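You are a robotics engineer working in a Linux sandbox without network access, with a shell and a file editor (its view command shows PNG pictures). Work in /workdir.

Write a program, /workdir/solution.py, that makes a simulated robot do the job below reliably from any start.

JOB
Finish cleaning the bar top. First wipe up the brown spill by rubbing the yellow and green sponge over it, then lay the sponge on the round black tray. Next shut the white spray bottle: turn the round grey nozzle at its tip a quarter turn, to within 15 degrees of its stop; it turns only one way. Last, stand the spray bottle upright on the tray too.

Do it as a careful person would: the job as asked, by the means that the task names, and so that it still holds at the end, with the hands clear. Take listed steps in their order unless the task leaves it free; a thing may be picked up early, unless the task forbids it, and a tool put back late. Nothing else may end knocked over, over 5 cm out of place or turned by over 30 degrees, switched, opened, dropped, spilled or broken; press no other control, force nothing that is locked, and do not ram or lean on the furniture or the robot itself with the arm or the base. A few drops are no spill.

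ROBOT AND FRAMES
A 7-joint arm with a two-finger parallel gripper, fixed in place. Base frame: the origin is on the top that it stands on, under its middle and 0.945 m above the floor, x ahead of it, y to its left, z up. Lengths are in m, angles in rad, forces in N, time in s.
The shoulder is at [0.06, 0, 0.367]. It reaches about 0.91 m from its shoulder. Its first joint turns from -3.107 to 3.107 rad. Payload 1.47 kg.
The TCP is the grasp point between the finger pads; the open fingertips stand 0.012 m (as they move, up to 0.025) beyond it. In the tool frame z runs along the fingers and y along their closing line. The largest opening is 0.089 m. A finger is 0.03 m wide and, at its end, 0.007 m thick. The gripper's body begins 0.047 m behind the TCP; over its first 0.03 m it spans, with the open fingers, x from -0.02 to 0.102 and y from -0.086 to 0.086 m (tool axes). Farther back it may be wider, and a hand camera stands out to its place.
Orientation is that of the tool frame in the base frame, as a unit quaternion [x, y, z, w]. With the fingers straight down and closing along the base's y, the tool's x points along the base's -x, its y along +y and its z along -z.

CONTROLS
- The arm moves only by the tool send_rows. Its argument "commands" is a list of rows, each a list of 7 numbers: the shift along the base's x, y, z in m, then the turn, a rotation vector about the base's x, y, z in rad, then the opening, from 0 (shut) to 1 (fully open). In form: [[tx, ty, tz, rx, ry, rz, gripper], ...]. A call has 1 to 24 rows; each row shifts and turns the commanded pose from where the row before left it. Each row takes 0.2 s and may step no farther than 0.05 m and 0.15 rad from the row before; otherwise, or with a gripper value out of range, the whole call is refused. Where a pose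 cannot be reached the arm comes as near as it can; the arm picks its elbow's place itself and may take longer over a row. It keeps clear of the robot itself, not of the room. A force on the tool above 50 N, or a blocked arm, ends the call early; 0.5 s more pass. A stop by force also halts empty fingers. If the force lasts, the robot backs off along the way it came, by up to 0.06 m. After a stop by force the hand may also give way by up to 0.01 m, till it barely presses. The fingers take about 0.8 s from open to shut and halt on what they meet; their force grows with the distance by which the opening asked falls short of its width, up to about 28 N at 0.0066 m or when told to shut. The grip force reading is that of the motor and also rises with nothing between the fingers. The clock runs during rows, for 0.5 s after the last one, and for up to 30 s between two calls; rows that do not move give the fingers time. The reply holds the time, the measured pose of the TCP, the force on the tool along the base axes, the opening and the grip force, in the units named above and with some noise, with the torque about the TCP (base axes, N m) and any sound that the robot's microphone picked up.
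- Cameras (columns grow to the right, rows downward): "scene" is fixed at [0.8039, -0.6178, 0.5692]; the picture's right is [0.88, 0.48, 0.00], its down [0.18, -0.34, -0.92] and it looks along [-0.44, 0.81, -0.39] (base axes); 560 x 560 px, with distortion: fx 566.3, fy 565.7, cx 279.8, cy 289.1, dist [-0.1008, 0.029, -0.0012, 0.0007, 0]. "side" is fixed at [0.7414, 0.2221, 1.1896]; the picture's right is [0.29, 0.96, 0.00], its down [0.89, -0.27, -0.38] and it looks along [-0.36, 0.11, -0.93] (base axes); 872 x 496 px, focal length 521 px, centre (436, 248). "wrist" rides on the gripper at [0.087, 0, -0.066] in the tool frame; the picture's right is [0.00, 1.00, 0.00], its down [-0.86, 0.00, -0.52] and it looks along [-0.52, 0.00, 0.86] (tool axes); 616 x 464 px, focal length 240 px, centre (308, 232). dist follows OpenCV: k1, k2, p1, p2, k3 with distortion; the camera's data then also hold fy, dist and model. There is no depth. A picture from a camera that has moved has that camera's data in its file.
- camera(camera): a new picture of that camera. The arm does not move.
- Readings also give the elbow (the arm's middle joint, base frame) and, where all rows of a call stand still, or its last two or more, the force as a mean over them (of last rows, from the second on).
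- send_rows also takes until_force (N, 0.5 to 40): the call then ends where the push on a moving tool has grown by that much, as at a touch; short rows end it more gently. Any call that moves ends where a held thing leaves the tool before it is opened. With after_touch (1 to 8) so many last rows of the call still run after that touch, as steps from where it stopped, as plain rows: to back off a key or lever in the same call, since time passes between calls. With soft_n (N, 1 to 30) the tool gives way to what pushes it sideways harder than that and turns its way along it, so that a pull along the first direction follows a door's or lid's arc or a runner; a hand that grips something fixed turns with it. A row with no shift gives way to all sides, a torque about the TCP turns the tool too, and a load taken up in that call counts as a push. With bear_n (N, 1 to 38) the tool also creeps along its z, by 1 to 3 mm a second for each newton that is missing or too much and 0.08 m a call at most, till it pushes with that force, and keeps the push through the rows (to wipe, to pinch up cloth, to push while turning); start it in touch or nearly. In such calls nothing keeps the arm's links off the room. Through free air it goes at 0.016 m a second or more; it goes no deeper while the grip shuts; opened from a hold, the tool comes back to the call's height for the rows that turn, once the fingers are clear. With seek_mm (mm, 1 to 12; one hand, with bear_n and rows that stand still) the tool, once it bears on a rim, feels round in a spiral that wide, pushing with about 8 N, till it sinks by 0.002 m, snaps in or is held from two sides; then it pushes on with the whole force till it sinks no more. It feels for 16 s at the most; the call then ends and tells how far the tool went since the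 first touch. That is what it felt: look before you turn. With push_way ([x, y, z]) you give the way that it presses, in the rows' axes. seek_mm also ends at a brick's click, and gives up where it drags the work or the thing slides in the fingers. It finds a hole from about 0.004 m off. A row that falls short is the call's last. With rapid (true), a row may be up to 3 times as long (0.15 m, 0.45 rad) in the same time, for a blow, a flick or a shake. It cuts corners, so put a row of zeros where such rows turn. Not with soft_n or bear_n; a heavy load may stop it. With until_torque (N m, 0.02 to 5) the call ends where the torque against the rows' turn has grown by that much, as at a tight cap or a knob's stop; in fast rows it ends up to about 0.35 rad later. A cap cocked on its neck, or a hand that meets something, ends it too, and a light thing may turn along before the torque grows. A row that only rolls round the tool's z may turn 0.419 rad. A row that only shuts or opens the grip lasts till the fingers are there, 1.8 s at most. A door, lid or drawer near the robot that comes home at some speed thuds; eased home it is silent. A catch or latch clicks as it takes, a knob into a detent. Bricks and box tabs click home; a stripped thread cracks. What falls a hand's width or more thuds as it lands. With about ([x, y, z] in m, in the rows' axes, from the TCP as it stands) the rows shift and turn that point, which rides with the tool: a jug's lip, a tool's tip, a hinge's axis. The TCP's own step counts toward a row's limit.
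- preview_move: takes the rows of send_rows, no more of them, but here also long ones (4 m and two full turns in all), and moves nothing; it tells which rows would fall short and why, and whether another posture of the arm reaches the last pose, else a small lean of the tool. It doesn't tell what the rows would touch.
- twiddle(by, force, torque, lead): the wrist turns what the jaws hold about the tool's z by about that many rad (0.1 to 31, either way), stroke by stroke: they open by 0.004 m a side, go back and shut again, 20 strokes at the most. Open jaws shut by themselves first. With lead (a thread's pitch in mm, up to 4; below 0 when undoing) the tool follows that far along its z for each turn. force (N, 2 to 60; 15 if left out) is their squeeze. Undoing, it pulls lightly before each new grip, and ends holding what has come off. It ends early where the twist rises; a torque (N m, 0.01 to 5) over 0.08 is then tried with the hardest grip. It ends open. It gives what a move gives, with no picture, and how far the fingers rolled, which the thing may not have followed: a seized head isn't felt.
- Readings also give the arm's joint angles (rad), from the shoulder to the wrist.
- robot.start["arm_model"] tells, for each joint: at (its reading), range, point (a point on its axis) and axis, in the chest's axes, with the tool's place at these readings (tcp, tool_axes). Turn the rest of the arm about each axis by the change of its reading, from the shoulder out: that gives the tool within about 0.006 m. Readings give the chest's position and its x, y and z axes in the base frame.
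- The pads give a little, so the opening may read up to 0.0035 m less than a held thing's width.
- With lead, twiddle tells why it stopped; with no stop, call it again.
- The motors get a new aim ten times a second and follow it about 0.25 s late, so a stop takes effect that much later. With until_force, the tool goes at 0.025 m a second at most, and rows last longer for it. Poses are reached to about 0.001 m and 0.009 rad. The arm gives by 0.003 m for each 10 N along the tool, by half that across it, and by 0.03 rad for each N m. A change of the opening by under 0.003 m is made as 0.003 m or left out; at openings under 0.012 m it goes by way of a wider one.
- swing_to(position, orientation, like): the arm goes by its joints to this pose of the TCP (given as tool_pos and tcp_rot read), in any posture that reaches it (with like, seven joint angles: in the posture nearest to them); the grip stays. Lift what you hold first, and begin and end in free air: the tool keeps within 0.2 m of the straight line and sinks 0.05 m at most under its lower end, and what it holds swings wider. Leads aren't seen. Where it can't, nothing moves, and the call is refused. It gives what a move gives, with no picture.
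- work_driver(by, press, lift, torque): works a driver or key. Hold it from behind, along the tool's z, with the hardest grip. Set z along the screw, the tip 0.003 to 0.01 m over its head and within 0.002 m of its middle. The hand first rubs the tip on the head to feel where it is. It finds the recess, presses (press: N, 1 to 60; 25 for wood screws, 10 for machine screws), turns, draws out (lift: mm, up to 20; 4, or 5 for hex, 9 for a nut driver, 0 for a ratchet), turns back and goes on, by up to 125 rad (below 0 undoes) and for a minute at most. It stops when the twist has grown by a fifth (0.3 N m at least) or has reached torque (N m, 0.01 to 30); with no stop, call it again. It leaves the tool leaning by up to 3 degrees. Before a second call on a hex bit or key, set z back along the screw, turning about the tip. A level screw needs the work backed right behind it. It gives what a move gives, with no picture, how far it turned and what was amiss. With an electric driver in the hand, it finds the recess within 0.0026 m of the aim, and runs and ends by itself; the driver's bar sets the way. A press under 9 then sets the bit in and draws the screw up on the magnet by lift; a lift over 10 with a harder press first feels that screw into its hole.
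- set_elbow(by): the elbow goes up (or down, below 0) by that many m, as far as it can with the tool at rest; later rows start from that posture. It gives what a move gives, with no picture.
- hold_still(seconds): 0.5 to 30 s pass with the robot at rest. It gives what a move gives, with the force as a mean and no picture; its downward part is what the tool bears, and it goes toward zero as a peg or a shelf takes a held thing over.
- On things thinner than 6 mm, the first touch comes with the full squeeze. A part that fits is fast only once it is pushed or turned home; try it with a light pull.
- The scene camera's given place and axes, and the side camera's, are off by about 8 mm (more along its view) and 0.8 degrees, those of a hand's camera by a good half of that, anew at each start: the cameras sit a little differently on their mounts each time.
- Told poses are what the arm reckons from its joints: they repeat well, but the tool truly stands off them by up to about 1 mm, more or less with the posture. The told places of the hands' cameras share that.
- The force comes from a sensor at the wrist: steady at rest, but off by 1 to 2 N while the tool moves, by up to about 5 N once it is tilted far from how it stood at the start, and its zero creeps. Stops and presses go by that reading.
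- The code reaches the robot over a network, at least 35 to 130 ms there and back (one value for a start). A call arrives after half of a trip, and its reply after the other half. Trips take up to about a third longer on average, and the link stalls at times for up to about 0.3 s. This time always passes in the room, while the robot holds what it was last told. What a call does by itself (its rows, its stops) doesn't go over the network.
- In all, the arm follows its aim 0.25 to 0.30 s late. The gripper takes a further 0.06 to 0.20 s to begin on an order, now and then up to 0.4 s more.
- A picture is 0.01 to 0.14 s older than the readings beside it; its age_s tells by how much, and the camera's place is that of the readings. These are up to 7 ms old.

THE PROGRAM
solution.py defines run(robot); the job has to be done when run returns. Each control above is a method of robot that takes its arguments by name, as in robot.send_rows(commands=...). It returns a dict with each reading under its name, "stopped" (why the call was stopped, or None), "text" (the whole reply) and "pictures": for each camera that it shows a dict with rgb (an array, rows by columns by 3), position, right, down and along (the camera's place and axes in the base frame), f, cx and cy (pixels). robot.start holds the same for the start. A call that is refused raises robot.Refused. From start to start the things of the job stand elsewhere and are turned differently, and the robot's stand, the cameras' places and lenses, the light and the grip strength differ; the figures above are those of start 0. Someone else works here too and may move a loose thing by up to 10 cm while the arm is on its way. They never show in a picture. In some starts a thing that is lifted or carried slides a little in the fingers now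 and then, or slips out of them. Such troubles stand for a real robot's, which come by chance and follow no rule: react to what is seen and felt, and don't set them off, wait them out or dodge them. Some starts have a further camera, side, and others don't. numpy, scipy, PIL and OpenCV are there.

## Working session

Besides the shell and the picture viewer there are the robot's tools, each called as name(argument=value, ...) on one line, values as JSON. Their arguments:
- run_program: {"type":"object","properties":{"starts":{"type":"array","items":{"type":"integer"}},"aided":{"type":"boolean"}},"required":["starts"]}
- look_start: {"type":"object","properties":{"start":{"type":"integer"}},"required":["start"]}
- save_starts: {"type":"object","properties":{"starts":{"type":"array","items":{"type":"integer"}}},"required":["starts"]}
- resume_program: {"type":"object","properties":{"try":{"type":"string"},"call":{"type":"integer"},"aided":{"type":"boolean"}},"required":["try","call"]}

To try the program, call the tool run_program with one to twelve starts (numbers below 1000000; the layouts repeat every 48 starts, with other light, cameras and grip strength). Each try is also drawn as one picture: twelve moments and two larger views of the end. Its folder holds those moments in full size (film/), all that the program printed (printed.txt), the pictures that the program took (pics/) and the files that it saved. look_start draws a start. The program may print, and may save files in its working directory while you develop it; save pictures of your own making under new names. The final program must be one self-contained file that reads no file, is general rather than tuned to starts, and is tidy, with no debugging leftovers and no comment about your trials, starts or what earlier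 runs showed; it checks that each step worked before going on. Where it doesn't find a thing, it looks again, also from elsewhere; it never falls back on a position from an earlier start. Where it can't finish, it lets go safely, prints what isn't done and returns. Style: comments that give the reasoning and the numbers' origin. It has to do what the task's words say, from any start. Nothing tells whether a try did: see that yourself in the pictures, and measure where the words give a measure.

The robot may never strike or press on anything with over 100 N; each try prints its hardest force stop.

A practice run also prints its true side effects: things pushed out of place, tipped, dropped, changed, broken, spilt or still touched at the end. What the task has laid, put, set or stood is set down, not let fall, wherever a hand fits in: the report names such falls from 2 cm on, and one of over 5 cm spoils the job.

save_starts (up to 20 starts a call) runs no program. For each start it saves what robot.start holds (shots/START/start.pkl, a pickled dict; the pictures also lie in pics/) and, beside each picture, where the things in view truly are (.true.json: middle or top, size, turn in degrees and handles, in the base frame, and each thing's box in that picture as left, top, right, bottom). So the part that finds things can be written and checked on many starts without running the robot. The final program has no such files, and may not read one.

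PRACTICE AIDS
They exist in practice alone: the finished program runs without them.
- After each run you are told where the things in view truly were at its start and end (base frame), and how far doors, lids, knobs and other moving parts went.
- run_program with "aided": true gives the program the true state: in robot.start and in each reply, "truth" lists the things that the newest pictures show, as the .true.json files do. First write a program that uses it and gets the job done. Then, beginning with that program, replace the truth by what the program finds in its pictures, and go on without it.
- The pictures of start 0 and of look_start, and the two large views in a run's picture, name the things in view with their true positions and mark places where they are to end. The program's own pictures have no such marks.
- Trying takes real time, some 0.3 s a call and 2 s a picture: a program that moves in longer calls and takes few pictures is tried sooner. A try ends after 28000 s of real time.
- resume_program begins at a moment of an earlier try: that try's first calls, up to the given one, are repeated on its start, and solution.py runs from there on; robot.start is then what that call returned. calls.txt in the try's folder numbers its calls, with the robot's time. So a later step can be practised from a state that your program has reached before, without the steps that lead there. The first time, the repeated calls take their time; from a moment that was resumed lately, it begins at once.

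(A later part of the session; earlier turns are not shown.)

```bash
cd /workdir; grep -n -A32 "FAULT ('neck'" runs/020_start1002/spy.txt | cut -c1-250; echo; grep -A34 "FAULT ('drop_bottle'" runs/020_start1013/spy.txt | cut -c1-220
```

```text
218:FAULT ('neck', 0.04, -0.04, 0.3)
219-    plan stand_bottle 1848 (52, 0.052, array([-1.531, -1.162,  2.829,  1.149, -0.418,  2.154,  2.556])) 4.1s
220-177 stand_bottle<attempt send_rows t 280.5 [0.2745, 0.2277, 0.3273] F [-0.3, 0.0, -0.6] M [0.05, 0.02, -0.04] gap 0.0577 0.1   
221-178 stand_bottle<attempt swing_to t 282.5 [0.3675, 0.1593, 0.3313] F [0.0, -0.2, -0.6] M [0.04, 0.03, -0.01] gap 0.0577 0.1 dq 0.006  
222-179 stand_bottle<attempt swing_to t 284.4 [0.4059, 0.1631, 0.3932] F [0.3, 0.0, -0.9] M [-0.04, 0.04, -0.01] gap 0.0577 0.1 dq 0.006  
223-180 stand_bottle<attempt swing_to t 286.9 [0.3905, 0.2482, 0.416] F [-0.1, 0.1, -0.7] M [-0.07, -0.02, 0.02] gap 0.0577 0.1 dq 0.001  
224-181 stand_bottle<attempt swing_to t 288.7 [0.3321, 0.3461, 0.3437] F [0.4, -0.1, -0.5] M [-0.06, 0.01, -0.03] gap 0.0577 0.0 dq 0.018  
225-182 stand_bottle<attempt swing_to t 290.1 [0.2904, 0.3765, 0.2727] F [9.5, -1.2, 41.4] M [-1.32, 1.21, 0.38] gap 0.0588 3.6 dq 0.020  
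226-183 stand_bottle<attempt swing_to t 291.0 [0.2896, 0.378, 0.2734] F [2.0, 0.2, 3.5] M [-0.18, 0.09, -0.01] gap 0.0577 0.0 dq 0.119 the force on the tool passed its limit at 76 N (the readings are from  ['stops so far: 1, the hardest at 76 N', 'st
227-    like [-1.531 -1.162  2.829  1.149 -0.418  2.154  2.556] got [-1.459 -0.983  2.618  1.241 -0.401  2.098  2.093]
228-stand_bottle: a swing ended early: the force on the tool passed its limit at 76 N (the readings are from after the stop); the commanded pose is now the measured one
229-    plan look_from 192 (190, 0.055, array([-1.941, -0.421,  2.396,  1.003,  0.254,  2.147,  1.932])) 0.5s
230-184 look_from<overview<map_room swing_to t 293.9 [0.3989, 0.3077, 0.5147] F [0.1, 0.1, -1.0] M [-0.06, 0.06, 0.0] gap 0.0577 0.0 dq 0.013  ['stops so far: 1, the hardest at 76 N']
231-185 look_from<overview<map_room hold_still t 294.9 [0.3989, 0.3077, 0.5147] F [0.2, 0.1, -0.9] M [-0.05, 0.07, 0.0] gap 0.0577 0.1   ['stops so far: 1, the hardest at 76 N']
232-186 look_from<overview<map_room PIC 38 rss 497 peak 536
233-    plan look_from 192 (154, 0.055, array([-1.397, -0.218,  2.562,  1.274, -0.183,  1.847,  0.935])) 0.5s
234-187 look_from<overview<map_room swing_to t 297.6 [0.2685, 0.4239, 0.514] F [0.2, 0.0, -0.7] M [-0.03, 0.01, 0.0] gap 0.0577 0.0 dq 0.009  ['stops so far: 1, the hardest at 76 N']
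235-188 look_from<overview<map_room hold_still t 298.6 [0.2687, 0.4242, 0.5148] F [0.1, -0.1, -0.7] M [-0.03, 0.0, 0.0] gap 0.0577 0.1   ['stops so far: 1, the hardest at 76 N']
236-189 look_from<overview<map_room PIC 39 rss 497 peak 536
237-    find_bottle (array([0.237, 0.34 , 0.   ]), 15.3, 'flat')
238-    plan look_from 192 (65, 0.055, array([-1.929, -0.564,  2.386,  1.355, -0.208,  1.199,  0.81 ])) 0.2s
239-190 look_from<overview<map_room swing_to t 301.9 [0.621, 0.3001, 0.4001] F [0.6, 0.2, -0.3] M [-0.03, 0.05, -0.04] gap 0.0577 0.1 dq 0.015  ['stops so far: 1, the hardest at 76 N']
240-191 look_from<overview<map_room hold_still t 303.0 [0.6211, 0.3001, 0.4001] F [0.0, -0.2, -0.6] M [-0.01, -0.04, 0.02] gap 0.0577 0.1   ['stops so far: 1, the hardest at 76 N']
241-192 look_from<overview<map_room PIC 40 rss 497 peak 536
242-    plan look_from 192 (80, 0.055, array([-1.809, -0.244,  1.967,  1.751,  0.206,  0.965,  1.184])) 0.2s
243-193 look_from<overview<map_room swing_to t 304.7 [0.6277, 0.1432, 0.4202] F [0.2, -0.3, -0.5] M [0.03, 0.0, 0.01] gap 0.0577 0.1 dq 0.007  ['stops so far: 1, the hardest at 76 N']
244-194 look_from<overview<map_room hold_still t 305.8 [0.6276, 0.1436, 0.4201] F [0.2, -0.2, -0.7] M [0.03, -0.01, 0.01] gap 0.0577 0.1   ['stops so far: 1, the hardest at 76 N']
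245-195 look_from<overview<map_room PIC 41 rss 497 peak 536
246-    find_sponge (array([0.709, 0.187, 0.004]), 101.0, 'flat')
247-    plan look_from 192 (80, 0.055, array([-2.   ,  0.091,  2.272,  1.947, -0.014,  0.92 ,  0.935])) 0.2s
248-196 look_from<overview<see_tray swing_to t 317.1 [0.579, 0.1397, 0.4202] F [-0.2, -1.1, -0.6] M [0.14, -0.05, 0.03] gap 0.0577 0.0 dq 0.006  ['stops so far: 1, the hardest at 76 N']
249-197 look_from<overview<see_tray hold_still t 318.2 [0.5789, 0.1398, 0.4202] F [0.0, -0.2, -0.7] M [0.04, -0.03, 0.01] gap 0.0577 0.1   ['stops so far: 1, the hardest at 76 N']
250-198 look_from<overview<see_tray PIC 42 rss 518 peak 562

FAULT ('drop_bottle', 0.3, 0.06)
      TRUTH moved spray bottle [0.812, -0.037, 0.178] -> [0.774, 0.052, 0.178] 0
199 stand_bottle<attempt send_rows t 331.0 [0.7627, 0.0522, 0.236] F [-1.6, 2.5, -7.3] M [-0.11, 0.12, -0.38] gap 0.0308 27.9   
      TRUTH moved spray bottle [0.774, 0.052, 0.178] -> [0.769, 0.026, 0.141] 10
200 stand_bottle<attempt send_rows t 332.7 [0.7624, 0.0526, 0.2346] F [-1.6, 2.4, -7.5] M [0.15, 0.05, -0.36] gap 0.0601 0.9   
201 stand_bottle<attempt send_rows t 334.2 [0.7625, 0.0525, 0.2353] F [-1.4, 2.5, -1.5] M [0.16, 0.05, -0.37] gap 0.0601 26.7   
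      TRUTH LOOSE sponge [0.56, 0.362, 0.02] -> [0.495, 0.441, 0.02] 
      TRUTH LOOSE round tray [0.6, 0.3, 0.012] -> [0.534, 0.386, 0.012] 0
      TRUTH moved spray bottle [0.77, 0.025, 0.142] -> [0.692, 0.253, 0.142] 12
      TRUTH LOOSE lemon-lime soda can [0.375, 0.295, 0.05] -> [0.357, 0.29, 0.05] 0
202 stand_bottle<attempt send_rows t 339.5 [0.6705, 0.2765, 0.235] F [-1.1, 1.6, -1.6] M [0.0, -0.07, -0.41] gap 0.0605 27.2   
203 stand_bottle<attempt hold_still t 340.6 [0.671, 0.2762, 0.235] F [-1.1, 1.5, -1.7] M [0.0, -0.07, -0.41] gap 0.0605 27.4   
204 stand_bottle<attempt hold_still t 341.7 [0.6709, 0.2762, 0.2349] F [-1.0, 1.6, -1.5] M [0.0, -0.07, -0.41] gap 0.0605 27.5   
stand_bottle: the bottle's weight is not on the hand
207 lower<let_go<attempt send_rows t 345.8 [0.6714, 0.2764, 0.2334] F [-0.5, 2.4, 0.1] M [0.09, -0.27, -0.43] gap 0.0605 27.2  stopped in row 6: the force on the tool changed by as much as was aske 
210 lower<let_go<attempt send_rows t 349.5 [0.6711, 0.2766, 0.2334] F [-0.7, 2.2, 0.0] M [0.01, -0.16, -0.41] gap 0.0605 27.6  stopped in row 4: the force on the tool changed by as much as was aske 
213 lower<let_go<attempt send_rows t 353.1 [0.6719, 0.2769, 0.2334] F [-1.2, 1.7, 0.2] M [-0.06, -0.06, -0.4] gap 0.0605 27.5  stopped in row 4: the force on the tool changed by as much as was aske 
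216 leave_neck<let_go<attempt send_rows t 357.2 [0.671, 0.2764, 0.2334] F [0.0, 2.3, 1.0] M [0.07, -0.32, -0.4] gap 0.0605 27.3   
217 leave_neck<let_go<attempt send_rows t 359.3 [0.6762, 0.2801, 0.2185] F [1.1, 3.8, 33.7] M [-0.28, -0.54, -0.36] gap 0.0608 28.2   
218 leave_neck<let_go<attempt send_rows t 360.4 [0.6762, 0.2801, 0.2185] F [1.2, 3.8, 33.6] M [-0.28, -0.54, -0.39] gap 0.0608 28.1   
      TRUTH LOOSE spray bottle [0.696, 0.256, 0.14] -> [0.686, 0.268, 0.141] 18
219 leave_neck<let_go<attempt send_rows t 362.5 [0.6754, 0.2721, 0.1851] F [1.1, -0.8, 3.1] M [-0.47, -0.32, -0.29] gap 0.0488 11.0  stopped in row 5: the held thing left the tool; the commanded pose is  
220 leave_neck<let_go<attempt send_rows t 364.5 [0.6755, 0.2722, 0.1856] F [-0.9, 1.7, 2.6] M [-0.14, -0.14, -0.43] gap 0.0585 0.1   
      TRUTH LOOSE spray bottle [0.688, 0.263, 0.141] -> [0.685, 0.271, 0.141] 19
221 leave_neck<let_go<attempt send_rows t 365.3 [0.6716, 0.2798, 0.1868] F [-0.1, 1.7, 6.2] M [-0.19, -0.24, -0.37] gap 0.0585 0.7   
      TRUTH LOOSE spray bottle [0.685, 0.271, 0.141] -> [0.665, 0.254, 0.143] 18
222 leave_neck<let_go<attempt send_rows t 367.6 [0.649, 0.2578, 0.1855] F [-0.9, 2.0, 6.4] M [-0.2, -0.24, -0.51] gap 0.0585 0.9   
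      TRUTH LOOSE spray bottle [0.664, 0.254, 0.143] -> [0.635, 0.223, 0.14] 26
225 leave_neck<let_go<attempt send_rows t 371.4 [0.6169, 0.2329, 0.188] F [-0.9, 1.8, -1.5] M [-0.16, -0.16, -0.43] gap 0.0581 0.2   
    plan look_from 192 (24, 0.055, array([-0.83 ,  0.111,  0.554,  2.554, -1.412, -0.809,  0.561])) 0.2s
      TRUTH LOOSE spray bottle [0.635, 0.223, 0.14] -> [0.571, 0.14, 0.246] 24
226 look_from<overview<map_room swing_to t 373.2 [0.5772, 0.1851, 0.3003] F [-2.8, 1.0, -7.8] M [0.23, 0.03, -0.46] gap 0.0581 0.5 dq 0.003  
      TRUTH LOOSE spray bottle [0.571, 0.14, 0.246] -> [0.505, 0.083, 0.266] 17
227 look_from<overview<map_room swing_to t 374.7 [0.5046, 0.1127, 0.3158] F [-1.7, 1.4, -8.5] M [0.13, -0.09, -0.3] gap 0.0577 0.1 dq 0.006  
      TRUTH LOOSE spray bottle [0.505, 0.083, 0.266] -> [0.536, 0.094, 0.215] 17
```

View /workdir/runs/020_start1002/film.png

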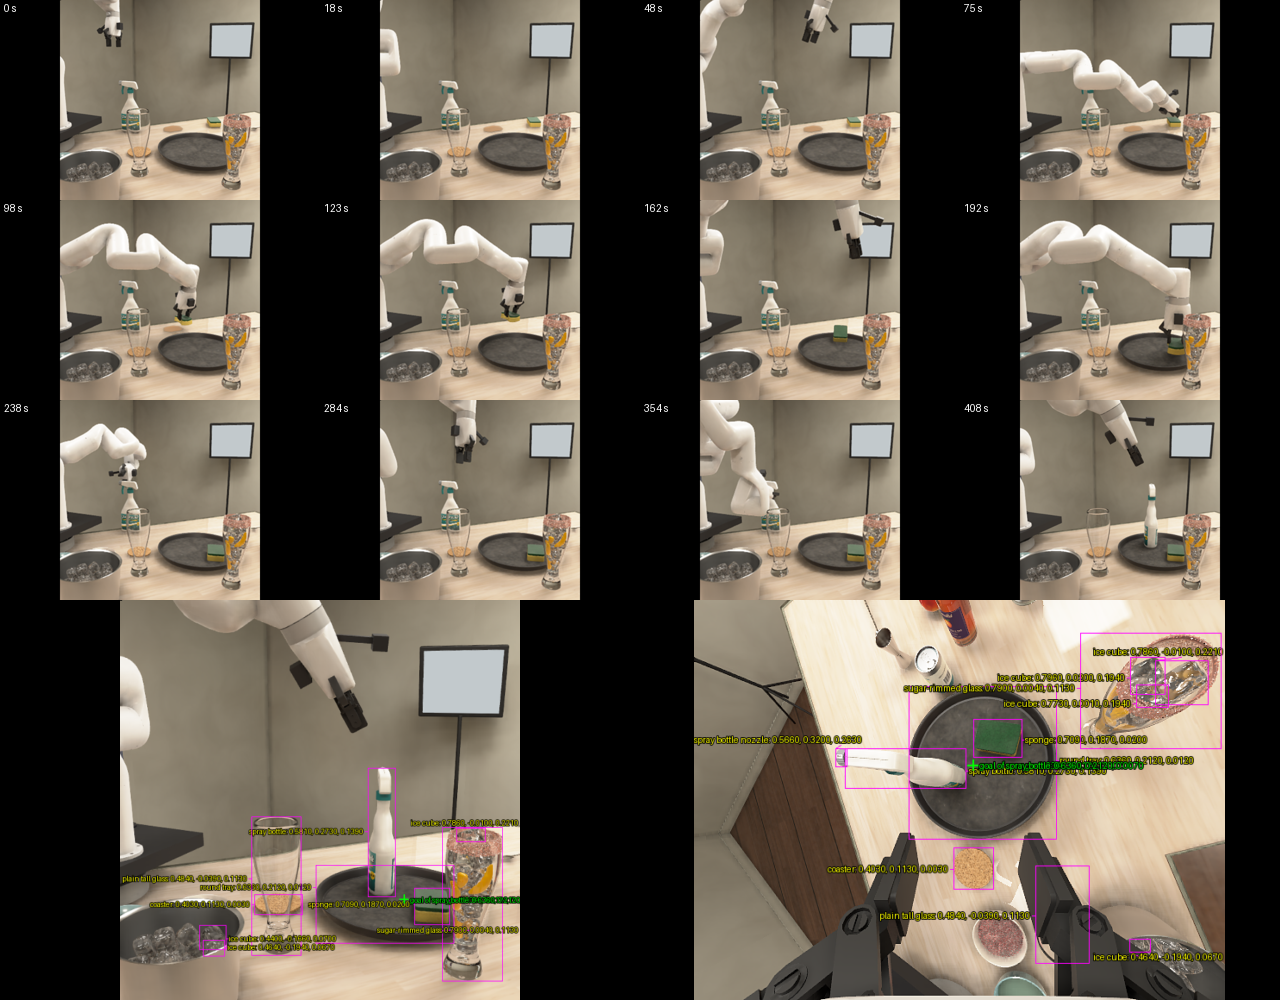

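```bash
cd /workdir/dev; cat build.sh; wc -l p*.py; cat p00*.py p10*.py
```

```text
cd /workdir/dev
python - "$@" <<'P'
import sys
parts=[open(f).read().strip('\n') for f in 'p00_head.py p10_arm.py p20_room.py p30_view.py p31_find.py p32_bottle.py p33_map.py p40_hand.py p50_job.py'.split()+sys.argv[1:]]
open('../solution.py','w').write('\n\n\n'.join(parts)+'\n')
P
python -m py_compile ../solution.py; wc -l ../solution.py
    18 p00_head.py
   180 p10_arm.py
   231 p20_room.py
   273 p30_view.py
   136 p31_find.py
   178 p32_bottle.py
   107 p33_map.py
   132 p40_hand.py
   729 p50_job.py
   564 p50_old.py
    26 pv.py
  2574 total
"""Wipe up the spill, lay the sponge on the tray, shut the spray bottle's nozzle
and stand the bottle on the tray.

Everything is found with the hand camera, which is first calibrated on its own
pictures. All else on the bar is mapped as an obstacle, and each grip is chosen
together with the arm's whole path that follows from it.
"""
from contextlib import suppress
from functools import cached_property, partial
from itertools import combinations, cycle, product
from typing import NamedTuple

import cv2
import numpy as np
from scipy import ndimage, optimize
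from scipy.spatial import ConvexHull
from scipy.spatial.transform import Rotation

# ---------------------------------------------------------------- geometry

EX, EY, EZ = np.eye(3)
LEVEL = EX + EY                  # a factor that drops the height


def unit(v):
    v = np.asarray(v, float)
    return v / np.linalg.norm(v, axis=-1, keepdims=True)


def heading(angle):
    """Level unit vector at this angle from the base's x."""
    angle = np.asarray(angle, float)
    return np.stack([np.cos(angle), np.sin(angle), 0 * angle], -1)


def turn(axis, angle):
    """Rotation matrices about one axis, for one angle or an array of them."""
    x, y, z = unit(axis)
    k = np.array([[0, -z, y], [z, 0, -x], [-y, x, 0]])
    angle = np.asarray(angle, float)[..., None, None]
    return np.eye(3) + np.sin(angle) * k + (1 - np.cos(angle)) * (k @ k)


def tool_frame(along, closing):
    """Tool orientation from the fingers' direction and their closing line."""
    z = unit(along)
    y = unit(closing - z * (z @ closing))
    return np.column_stack([np.cross(y, z), y, z])


def apply(rot, v):
    return (rot @ np.asarray(v)[..., None])[..., 0]


def transposed(rot):
    return np.swapaxes(rot, -1, -2)


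def wrap(angle, period=2 * np.pi):
    return (angle + period / 2) % period - period / 2


# ---------------------------------------------------------------- the arm

# robot.start["arm_model"] turned back to all readings zero: the arm then points
# straight up and its joints turn about z, y, z, y, z, y, z.
UPPER_ARM = np.array([0.0525, 0, 0.293])     # shoulder to elbow
FOREARM = np.array([-0.0775, 0, 0.3425])     # elbow to wrist
WRIST_TO_TCP = np.array([-0.076, 0, 0.2467])
TOOL_AT_ZERO = np.diag([-1.0, -1.0, 1.0])
STRETCHED = 0.40                             # joint 4 with the elbow straight

# Balls (x, y, z, radius) round each link's outline as the fixed cameras see it,
# from the shoulder (links 2, 3), the elbow (4) or the wrist (5, 6).
LINK_BALLS = {
    2: [(0, .075, 0, .058), (0, .075, .06, .056), (0, .075, .115, .056), (0, 0, .115, .052)],
    3: [(0, 0, .17, .052), (0, 0, .225, .052), (.02, .015, .27, .056), (.0525, .025, .293, .056)],
    4: [(0, -.075, 0, .056), (0, -.025, 0, .054), (-.04, -.075, .042, .054),
        (-.0775, -.07, .085, .052), (-.0775, -.015, .09, .054), (-.0775, 0, .14, .05)],
    5: [(0, 0, -.16, .05), (0, -.025, -.115, .048), (0, -.05, -.075, .046),
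        (0, -.058, -.04, .044), (0, -.052, 0, .048)],
    6: [(0, .02, 0, .052), (-.04, .012, 0, .052), (-.076, 0, 0, .05), (-.076, 0, .045, .047),
        (-.076, 0, .09, .044)],
}
# The gripper's body and its camera, in the tool frame.
BODY_BALLS = [(0, .018, -.115, .04), (0, -.018, -.115, .04), (0, .025, -.078, .03),
              (0, -.025, -.078, .03), (.05, 0, -.105, .022),
              (.087, .008, -.076, .024), (.087, -.008, -.076, .024)]
MAX_GAP = 0.089
FINGER_WIDTH = 0.03


def fingertip(gap):
    """How far the tips stand beyond the TCP: each finger rides on a 0.055 m
    link, which gives the stated 0.012 m when open and 0.025 m near shut."""
    return np.sqrt(0.055 ** 2 - (0.0355 - (MAX_GAP - gap) / 2) ** 2) - 0.030


def hand_balls(gap):
    """Balls round the hand, in the tool frame, at this opening."""
    tip = fingertip(gap)
    balls = list(BODY_BALLS)
    for side in (-1, 1):
        balls += [(x, side * (gap / 2 + .004), tip - back, .007)
                  for x in (-.009, .009) for back in (.006, .02, .034)]
        balls += [(0, side * (gap / 2 + .014), tip - .048, .018),
                  (0, side * (gap / 2 + .024), tip - .066, .02),
                  (0, side * (gap / 4 + .04), -.08, .02)]
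    return np.array(balls)


class Arm:
    """Kinematics, for whole arrays of postures at once."""

    def __init__(self, start):
        self.shoulder = np.array(start["chest position"]) + start["arm_model"]["point"][1]
        self.low, self.high = np.array(start["arm_model"]["range"]).T

    def links(self, q):
        """Each link's orientation, a point on each joint's axis, and the TCP."""
        rots = [turn(EZ, q[..., 0])]
        for i in range(1, 7):
            rots.append(rots[-1] @ turn(EY if i % 2 else EZ, q[..., i]))
        shoulder = self.shoulder + 0 * q[..., :3]
        elbow = shoulder + rots[2] @ UPPER_ARM
        wrist = elbow + rots[3] @ FOREARM
        tcp = wrist + rots[5] @ WRIST_TO_TCP
        return rots, [shoulder, shoulder, shoulder, elbow, wrist, wrist, tcp]

    def pose(self, q):
        rots, points = self.links(np.asarray(q, float))
        return points[6], rots[6] @ TOOL_AT_ZERO

    def balls(self, q, hand):
        """Centres and radii of all balls: the links' first, then those of `hand`."""
        rots, points = self.links(q)
        parts = [(rots[k - 1], points[k - 1], np.array(b)) for k, b in LINK_BALLS.items()]
        parts.append((rots[6] @ TOOL_AT_ZERO, points[6], hand))
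        centres = [p[..., None, :] + b[:, :3] @ transposed(r) for r, p, b in parts]
        return np.concatenate(centres, -2), np.concatenate([b[:, 3] for _, _, b in parts])

    def slack(self, q):
        """Angle left to the nearest joint limit or to the straight elbow."""
        return np.minimum(np.minimum(q - self.low, self.high - q).min(-1), q[..., 3] - STRETCHED)

    def postures(self, pos, rot, count=48):
        """Postures for each of the poses, and the index of the pose of each.
        Joint 7 is sampled. It fixes the wrist, whose distance fixes joint 4;
        the elbow then swings round till axes 5 and 6 are square."""
        pos, rot = np.reshape(pos, (-1, 3)), np.reshape(rot, (-1, 3, 3))
        index = np.repeat(np.arange(len(pos)), count)
        q7 = np.tile(np.linspace(self.low[6], self.high[6], count + 2)[1:-1], len(pos))
        r6 = rot[index] @ TOOL_AT_ZERO @ turn(EZ, -q7)
        reach = pos[index] - r6 @ WRIST_TO_TCP - self.shoulder
        a, b = np.linalg.norm(UPPER_ARM), np.linalg.norm(FOREARM)
        cosine = ((reach ** 2).sum(1) - a * a - b * b) / (2 * a * b)
        index, q7, r6, reach, cosine = (v[abs(cosine) < 1] for v in (index, q7, r6, reach, cosine))
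        q4 = STRETCHED + np.arccos(cosine)
        bend = turn(EY, q4)
        own = unit(UPPER_ARM + bend @ FOREARM)
        own_up = np.cross(own, EY)
        line, axis5, axis6 = unit(reach), bend[:, :, 2], r6[:, :, 1]
        lean = (axis6 * line).sum(1)
        across = unit(axis6 - lean[:, None] * line)
        swing = -(axis5 * own).sum(1) * lean / ((axis5 * own_up).sum(1) * np.sqrt(1 - lean ** 2))
        found = []
        for side in (-1, 1):
            rest = side * np.sqrt(np.maximum(0, 1 - swing ** 2))
            up = swing[:, None] * across + rest[:, None] * np.cross(line, across)
            r3 = (np.stack([line, np.cross(up, line), up], -1)
                  @ np.stack([own, EY + 0 * own, own_up], -2))
            m = transposed(r3 @ bend) @ r6
            q5, q6 = np.arctan2(-m[:, 0, 1], m[:, 1, 1]), np.arctan2(-m[:, 2, 0], m[:, 2, 2])
            for s in (-1, 1):
                found.append(np.column_stack([
                    np.arctan2(s * r3[:, 1, 2], s * r3[:, 0, 2]),
                    s * np.arccos(np.clip(r3[:, 2, 2], -1, 1)),
                    np.arctan2(s * r3[:, 2, 1], -s * r3[:, 2, 0]), q4, q5, q6, q7]))
        q, index = np.concatenate(found), np.tile(index, 4)
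        good = np.tile(abs(swing) < 1, 4) & (self.slack(q) > 0)
        return q[good], index[good]

    def step(self, q, pos, rot, rounds=3):
        """Go on to a nearby pose with the least joint motion, as rows do.
        Gives the new postures and how far each falls short."""
        for last in [False] * rounds + [True]:
            rots, points = self.links(q)
            m = rot @ transposed(rots[6] @ TOOL_AT_ZERO)
            spin = np.stack([m[..., 2, 1] - m[..., 1, 2], m[..., 0, 2] - m[..., 2, 0],
                             m[..., 1, 0] - m[..., 0, 1]], -1) / 2
            miss = np.concatenate([pos - points[6], 0.3 * spin], -1)
            if last:
                return q, np.linalg.norm(miss, axis=-1)
            axes = np.stack([r[..., 1 if i % 2 else 2] for i, r in enumerate(rots)], -2)
            levers = points[6][..., None, :] - np.stack(points, -2)
            jac = np.concatenate([np.cross(axes, levers), 0.3 * axes], -1)
            gram = transposed(jac) @ jac + 2e-5 * np.eye(6)
            q = q + np.clip((jac @ np.linalg.solve(gram, miss[..., None]))[..., 0], -0.4, 0.4)
```

```bash
cd /workdir/dev; cat p20*.py p40*.py
```

```text
# ---------------------------------------------------------------- the things

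# Sizes of the job's things, measured from rectified close views.
SPONGE = np.array([0.09, 0.06, 0.032])
SCOURER = 0.007                  # thickness of its green layer
# How it is turned from lying flat, green side up, in each way that it can rest.
SPONGE_RESTS = {"flat": np.eye(3), "flipped": turn(EX, np.pi), "side": turn(EX, np.pi / 2),
                "end": turn(EY, np.pi / 2) @ turn(EX, np.pi / 2)}
TRAY_RADIUS, TRAY_RIM, TRAY_FLOOR = 0.175, 0.024, 0.004
TRAY_FLAT = 0.15                 # radius of the level part
# The bottle's frame: origin on the bar under the neck, x from nozzle to tail.
NOZZLE_Z, NOZZLE_RADIUS = 0.2585, 0.012
NOZZLE_TIP, NOZZLE_ROOT = -0.0565, -0.0425
NECK_Z, NECK_WIDTH, COLLAR_Z = 0.193, 0.031, 0.218
BOTTLE_BOXES = np.array([        # body, shoulder, neck, head, trigger and tail
    [(-.054, -.029, 0), (.054, .029, .115)], [(-.036, -.024, 0), (.036, .024, .15)],
    [(-.02, -.018, 0), (.02, .018, .228)], [(-.058, -.012, .236), (.04, .012, .271)],
    [(-.047, -.007, .2), (.04, .007, .24)]])
BOTTLE_BALLS = np.array([(x, 0, z, .031) for x in (-.024, .024) for z in (.031, .07, .11)]
                        + [(-.038, 0, .25, .022), (.02, 0, .25, .022)])
# The robot's own stand: the plate it is bolted to, and the camera pole on it.
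PLATE = np.array([(-0.135, -0.135, 0.0), (0.15, 0.22, 0.102)])
POLE, POLE_RADIUS, COLUMN_RADIUS = np.array([-0.1, 0.17]), 0.04, 0.06
TALLEST = 0.36                   # nothing on the bar is taller than a spirit bottle


class Thing(NamedTuple):
    """Something that rests on the bar or the tray."""
    place: np.ndarray            # middle of its underside
    yaw: float = 0.0
    rest: str = "flat"           # for the sponge: which face it lies on

    def to_base(self, points):
        return self.place + np.asarray(points) @ turn(EZ, self.yaw).T

    def to_own(self, points):
        return (points - self.place) @ turn(EZ, self.yaw)


def sponge_size(rest):
    return abs(SPONGE_RESTS[rest]) @ SPONGE


def level_distance(a, b):
    return np.linalg.norm((np.asarray(a) - b)[..., :2], axis=-1)


def box_distance(points, low, high):
    out = np.maximum(low - points, points - high)
    return np.linalg.norm(np.maximum(out, 0), axis=-1) + np.minimum(out.max(-1), 0)


# ---------------------------------------------------------------- planning

N_LINK = sum(len(balls) for balls in LINK_BALLS.values())
N_UPPER = len(LINK_BALLS[2]) + len(LINK_BALLS[3])
N_BODY = N_LINK + len(BODY_BALLS)
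# The hand's place is known to a millimetre or two, the elbow's only to about
# 0.02 m, so the hand's clearance counts for that much more.
HAND_BONUS = 0.02
ROOMY = 0.055                    # more clearance than this earns nothing
TIGHT = 0.022                    # less than this rules a plan out
MIN_SLACK = 0.16                 # nearer a limit, rows start to shift the elbow


class Trouble(Exception):
    """A step did not work; it may be tried again after a new look."""


class Stage(NamedTuple):
    """The state of the hand at one pose of a plan."""
    gap: float
    held: np.ndarray = np.zeros((0, 4))   # balls round a held thing, tool frame
    touch: str = ""                       # "bar" or "bottle": what fingers may touch
    carrying_bottle: bool = False


class Plan(NamedTuple):
    index: int                   # which of the candidate paths
    posture: np.ndarray          # at its first pose
    clearance: float


class Room:
    """What the arm must keep clear of, and plans that do so."""

    GRID_LOW, GRID_STEP = np.array([-0.3, -1.05, 0.0]), 0.01
    GRID_SHAPE = (146, 211, 46)

    def __init__(self, arm):
        self.arm = arm
        self.clutter = None      # grid of distances, once the bar has been surveyed
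        self.bottle = self.sponge = self.tray = None
        self.shunned = np.zeros((0, 7))     # postures that the arm could not get into
        self.random = np.random.default_rng(0)

    def clutter_distance(self, points):
        if self.clutter is None:
            return np.hypot(np.maximum(points[..., 2] - TALLEST, 0),
                            np.maximum(0.25 - level_distance(points, self.arm.shoulder), 0))
        cells = np.moveaxis((points - self.GRID_LOW) / self.GRID_STEP, -1, 0)
        above = np.maximum(cells[2] - self.GRID_SHAPE[2] + 1, 0) * self.GRID_STEP
        return ndimage.map_coordinates(self.clutter, cells, order=1, mode="nearest") + above

    def fixed_distance(self, points):
        """Distance to everything but the bar top, the bottle and the arm."""
        d = np.minimum(self.clutter_distance(points), box_distance(points, *PLATE))
        d = np.minimum(d, np.linalg.norm(points[..., :2] - POLE, axis=-1) - POLE_RADIUS)
        if self.tray is not None:
            off_rim = abs(level_distance(points, self.tray.place) - TRAY_RADIUS + 0.008) - 0.008
            d = np.minimum(d, np.hypot(np.maximum(off_rim, 0),
                                       np.maximum(points[..., 2] - TRAY_RIM, 0)))
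        return d

    def bottle_distance(self, points):
        own = self.bottle.to_own(points)
        return np.min([box_distance(own, *box) for box in BOTTLE_BOXES], 0)

    def sponge_distance(self, points):
        size = sponge_size(self.sponge.rest)
        return box_distance(self.sponge.to_own(points), size * [-0.5, -0.5, 0], size * [0.5, 0.5, 1])

    def clearance(self, q, stage):
        """The least clearance of arm, hand and load, for each posture."""
        centre, radius = self.arm.balls(q, np.vstack([hand_balls(stage.gap), stage.held]))
        d = self.fixed_distance(centre)
        upto = N_BODY if stage.touch == "bar" or stage.carrying_bottle else None
        d[..., :upto] = np.minimum(d[..., :upto], centre[..., :upto, 2])
        if self.bottle is not None and not stage.carrying_bottle:
            upto = N_BODY if stage.touch == "bottle" else None
            d[..., :upto] = np.minimum(d[..., :upto], self.bottle_distance(centre[..., :upto, :]))
        if self.sponge is not None and not stage.touch and not len(stage.held):
            d = np.minimum(d, self.sponge_distance(centre))
        outer = centre[..., N_UPPER:, :]
        column = np.hypot(level_distance(outer, self.arm.shoulder),
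                          np.maximum(outer[..., 2] - self.arm.shoulder[2], 0)) - COLUMN_RADIUS
        d[..., N_UPPER:] = np.minimum(d[..., N_UPPER:], column)
        d[..., N_LINK:] += HAND_BONUS
        # The upper arm against the wrist and all beyond it.
        first = N_LINK - len(LINK_BALLS[6])
        apart = np.linalg.norm(centre[..., first:, None, :] - centre[..., None, :N_UPPER, :], axis=-1)
        d[..., first:] = np.minimum(d[..., first:], (apart - radius[:N_UPPER]).min(-1))
        return (d - radius).min(-1)

    def plan(self, paths, stages, now, costs=0.0, start=None):
        """The best of several tool paths (lists of poses, one per stage) and
        the posture to begin it in, or None. Each is followed from many
        postures, or from `start` alone. Clearance counts most, then room in the
        joints, then nearness to the posture `now`; `costs` are in metres."""
        pos = np.array([[p for p, _ in path] for path in paths])
        rot = np.array([[r for _, r in path] for path in paths])
        costs = costs + np.zeros(len(paths))
        least_slack, least_clear = (MIN_SLACK, TIGHT) if start is None else (MIN_SLACK / 2, TIGHT / 2)
        best, most = None, -np.inf
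        for some in np.array_split(np.argsort(costs), len(paths) // 20 + 1):    # to keep the arrays small
            if start is None:
                first, index = self.arm.postures(pos[some, 0], rot[some, 0])
                index = some[index]
            else:
                first, index = np.tile(start, (len(some), 1)), some
            q, slack, clear = first, self.arm.slack(first), np.full(len(first), ROOMY)
            for k, stage in enumerate(stages):
                q, miss = self.arm.step(q, pos[index, k], rot[index, k])
                slack = np.minimum(slack, np.where(miss < 0.001, self.arm.slack(q), 0))
                clear = np.minimum(clear, self.clearance(q, stage))
                shunned = (abs(first[:, None] - self.shunned).max(-1) < 0.6).sum(1)
                merit = (clear + 0.04 * np.minimum(slack, 0.45) - costs[index]
                         - 0.003 * np.linalg.norm(first - now, axis=1) - 0.05 * shunned)
                # Merit can only fall along a path, so what is behind already is dropped.
                kept = (slack > least_slack) & (clear > least_clear) & (merit > most)
                first, index, q, slack, clear, merit = (v[kept] for v in (first, index, q, slack, clear, merit))
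                if not len(q):
                    break
            else:
                k = merit.argmax()
                best, most = Plan(index[k], first[k], clear[k]), merit[k]
        return best

    def route(self, start, goal, stage):
        """Postures between which the joints can move linearly in free air
        (two random trees, grown till they meet, then pulled straight)."""
        ends = np.array([start, goal])
        at_ends = self.clearance(ends, stage) - 0.004
        end_slack = min(0.08, self.arm.slack(ends).min() - 0.01)

        def last_free(a, b):
            """The share of the way from a to b that is free."""
            share = np.linspace(0, 1, int(abs(a - b).max() / 0.04) + 2)
            q = a + share[:, None] * (b - a)
            # Ask for 0.045 m, and for less only next to an end that has less.
            from_ends = np.linalg.norm(q[:, None] - ends, axis=-1)
            need = np.minimum(0.045, (at_ends + 0.025 * from_ends).min(1))
            bad = (self.clearance(q, stage) < need) | (self.arm.slack(q) < end_slack)
            return share[max(bad.argmax() - 2, 0)] if bad.any() else 1.0

        trees = [[[start]], [[goal]]]            # each node is its way from the root
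        way = [start, goal] if last_free(start, goal) == 1 else None
        for k in range(1500):
            if way:
                break
            aim = (start + self.random.random() * (goal - start)
                   + self.random.normal(size=7) * min(0.3 + k / 60, 1.5))
            aim = np.clip(aim, self.arm.low + 0.1, self.arm.high - 0.1)
            reached = []
            for tree in (trees[k % 2], trees[1 - k % 2]):
                node = min(tree, key=lambda n: np.abs(n[-1] - aim).sum())
                share = last_free(node[-1], aim)
                if share == 0:
                    break
                aim = node[-1] + share * (aim - node[-1])
                tree.append(node + [aim])
                reached.append(tree[-1])
            if len(reached) == 2 and share == 1:
                way = reached[k % 2] + reached[1 - k % 2][-2::-1]
        if not way:
            raise Trouble("no free way for the arm")
        for _ in range(60):
            if len(way) == 2:
                break
            i, j = sorted(self.random.choice(len(way) - 1, 2, replace=False))
            a, b = (way[n] + self.random.choice([0, 0.5, 1]) * (way[n + 1] - way[n]) for n in (i, j))
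            if last_free(a, b) == 1:
                way = way[:i + 1] + [a, b] + way[j + 1:]
                way = [q for n, q in enumerate(way) if n == 0 or abs(q - way[n - 1]).max() > 1e-9]
        kept = [0]
        while kept[-1] < len(way) - 1:
            kept.append(next(j for j in range(len(way) - 1, kept[-1], -1)
                             if j == kept[-1] + 1 or last_free(way[kept[-1]], way[j]) == 1))
        return [way[j] for j in kept[1:]]


# ---------------------------------------------------------------- moving

def between(a, b, share):
    """The pose that far along the straight way from pose a to pose b."""
    spin = Rotation.from_matrix(b[1] @ a[1].T).as_rotvec()
    return a[0] + share * (b[0] - a[0]), Rotation.from_rotvec(share * spin).as_matrix() @ a[1]


def pose_change(a, b):
    return b[0] - a[0], Rotation.from_matrix(b[1] @ a[1].T).as_rotvec()


def shifted(pose, by):
    return pose[0] + by, pose[1]


def backed_off(pose, distance):
    return shifted(pose, -distance * pose[1][:, 2])


class Hand:
    """The robot's controls, in terms of poses, postures and openings."""

    ROW_TIME = 0.2

    def __init__(self, robot, arm, room):
        self.robot, self.arm, self.room = robot, arm, room
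        self.reading = robot.start
        self.opening = MAX_GAP
        self.mount = Mount()

    @property
    def pose(self):
        return (np.array(self.reading["tool_pos"]),
                Rotation.from_quat(self.reading["tcp_rot"]).as_matrix())

    @property
    def posture(self):
        return np.array(self.reading["joint angles"])

    @property
    def gap(self):
        return self.reading["finger_gap"]

    @property
    def squeeze(self):
        return self.reading["gripper_force"]

    def call(self, control, **arguments):
        try:
            self.reading = getattr(self.robot, control)(**arguments)
        except self.robot.Refused as refusal:
            raise Trouble(f"{control} was refused: {refusal}") from refusal
        return self.reading["stopped"]

    def send(self, steps, **options):
        """Run rows of shift and turn; gives the reason if they ended early."""
        rows = [[*map(float, step), self.opening / MAX_GAP] for step in steps]
        for first in range(0, len(rows), 24):
            stopped = self.call("send_rows", commands=rows[first:first + 24], **options)
            if stopped:
                return stopped
        return None

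    def follow(self, poses, speed=0.1, spin=0.45, origin=None, **options):
        """Go straight from pose to pose, at these speeds (m/s, rad/s). With
        `origin` the steps are taken as if the tool began there."""
        steps = []
        for a, b in zip([origin or self.pose] + list(poses), poses):
            shift, twist = pose_change(a, b)
            seconds = max(np.linalg.norm(shift) / speed, np.linalg.norm(twist) / spin)
            count = int(seconds / self.ROW_TIME) + 1
            steps += [np.concatenate([shift, twist]) / count] * count
        return self.send(steps, **options)

    def move(self, poses, **options):
        """Like follow, where nothing should end the move early."""
        stopped = self.follow(poses, **options)
        if stopped:
            raise Trouble(f"a move ended early: {stopped}")

    def grip(self, opening):
        if opening != self.opening or abs(self.gap - opening) > 0.004:
            self.opening = opening
            self.send(np.zeros((2, 6)))

    def load(self):
        """The downward force on the tool, as a mean at rest."""
        return -np.mean([self.rest()["ft_force"][2] for _ in range(2)])

    def rest(self):
        self.call("hold_still", seconds=0.5)
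        return self.reading

    def travel(self, goal, stage=None):
        """Bring the arm into a posture through free air. Short swings keep
        the robot on the planned line; if it strays, the way is planned anew."""
        stage = stage or Stage(self.gap)
        try:
            for _ in range(4):
                if (abs(self.posture - goal).max() < 0.01
                        or all(self.swing(corner) for corner in self.room.route(self.posture, goal, stage))):
                    return
            raise Trouble("the arm does not take the planned posture")
        except Trouble:
            self.room.shunned = np.vstack([self.room.shunned, goal])
            raise

    def swing(self, goal):
        start = self.posture
        weights = np.array([1, 1, 1, 1, 0.7, 0.7, 0.4])   # wrist joints sweep less
        count = int((abs(goal - start) * weights).max() / 0.7) + 1
        for q in np.linspace(start, goal, count + 1)[1:]:
            pos, rot = self.arm.pose(q)
            stopped = self.call("swing_to", position=pos.tolist(), like=q.tolist(),
                                orientation=Rotation.from_matrix(rot).as_quat().tolist())
            if stopped:
                raise Trouble(f"a swing ended early: {stopped}")
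            # Joints in line may share a turn differently, so it is the links' places that count.
            there, here = (self.arm.balls(posture, hand_balls(self.gap))[0] for posture in (q, self.posture))
            if np.linalg.norm(there - here, axis=1)[len(LINK_BALLS[2]):].max() > 0.04:
                return False
        return True

    def picture(self):
        """A view from the hand camera, once the arm has settled."""
        self.rest()
        picture = self.robot.camera(camera="wrist")["pictures"]["wrist"]
        return View(picture, self.mount, self.pose, self.gap,
                    self.arm.balls(self.posture, hand_balls(self.gap)))
```

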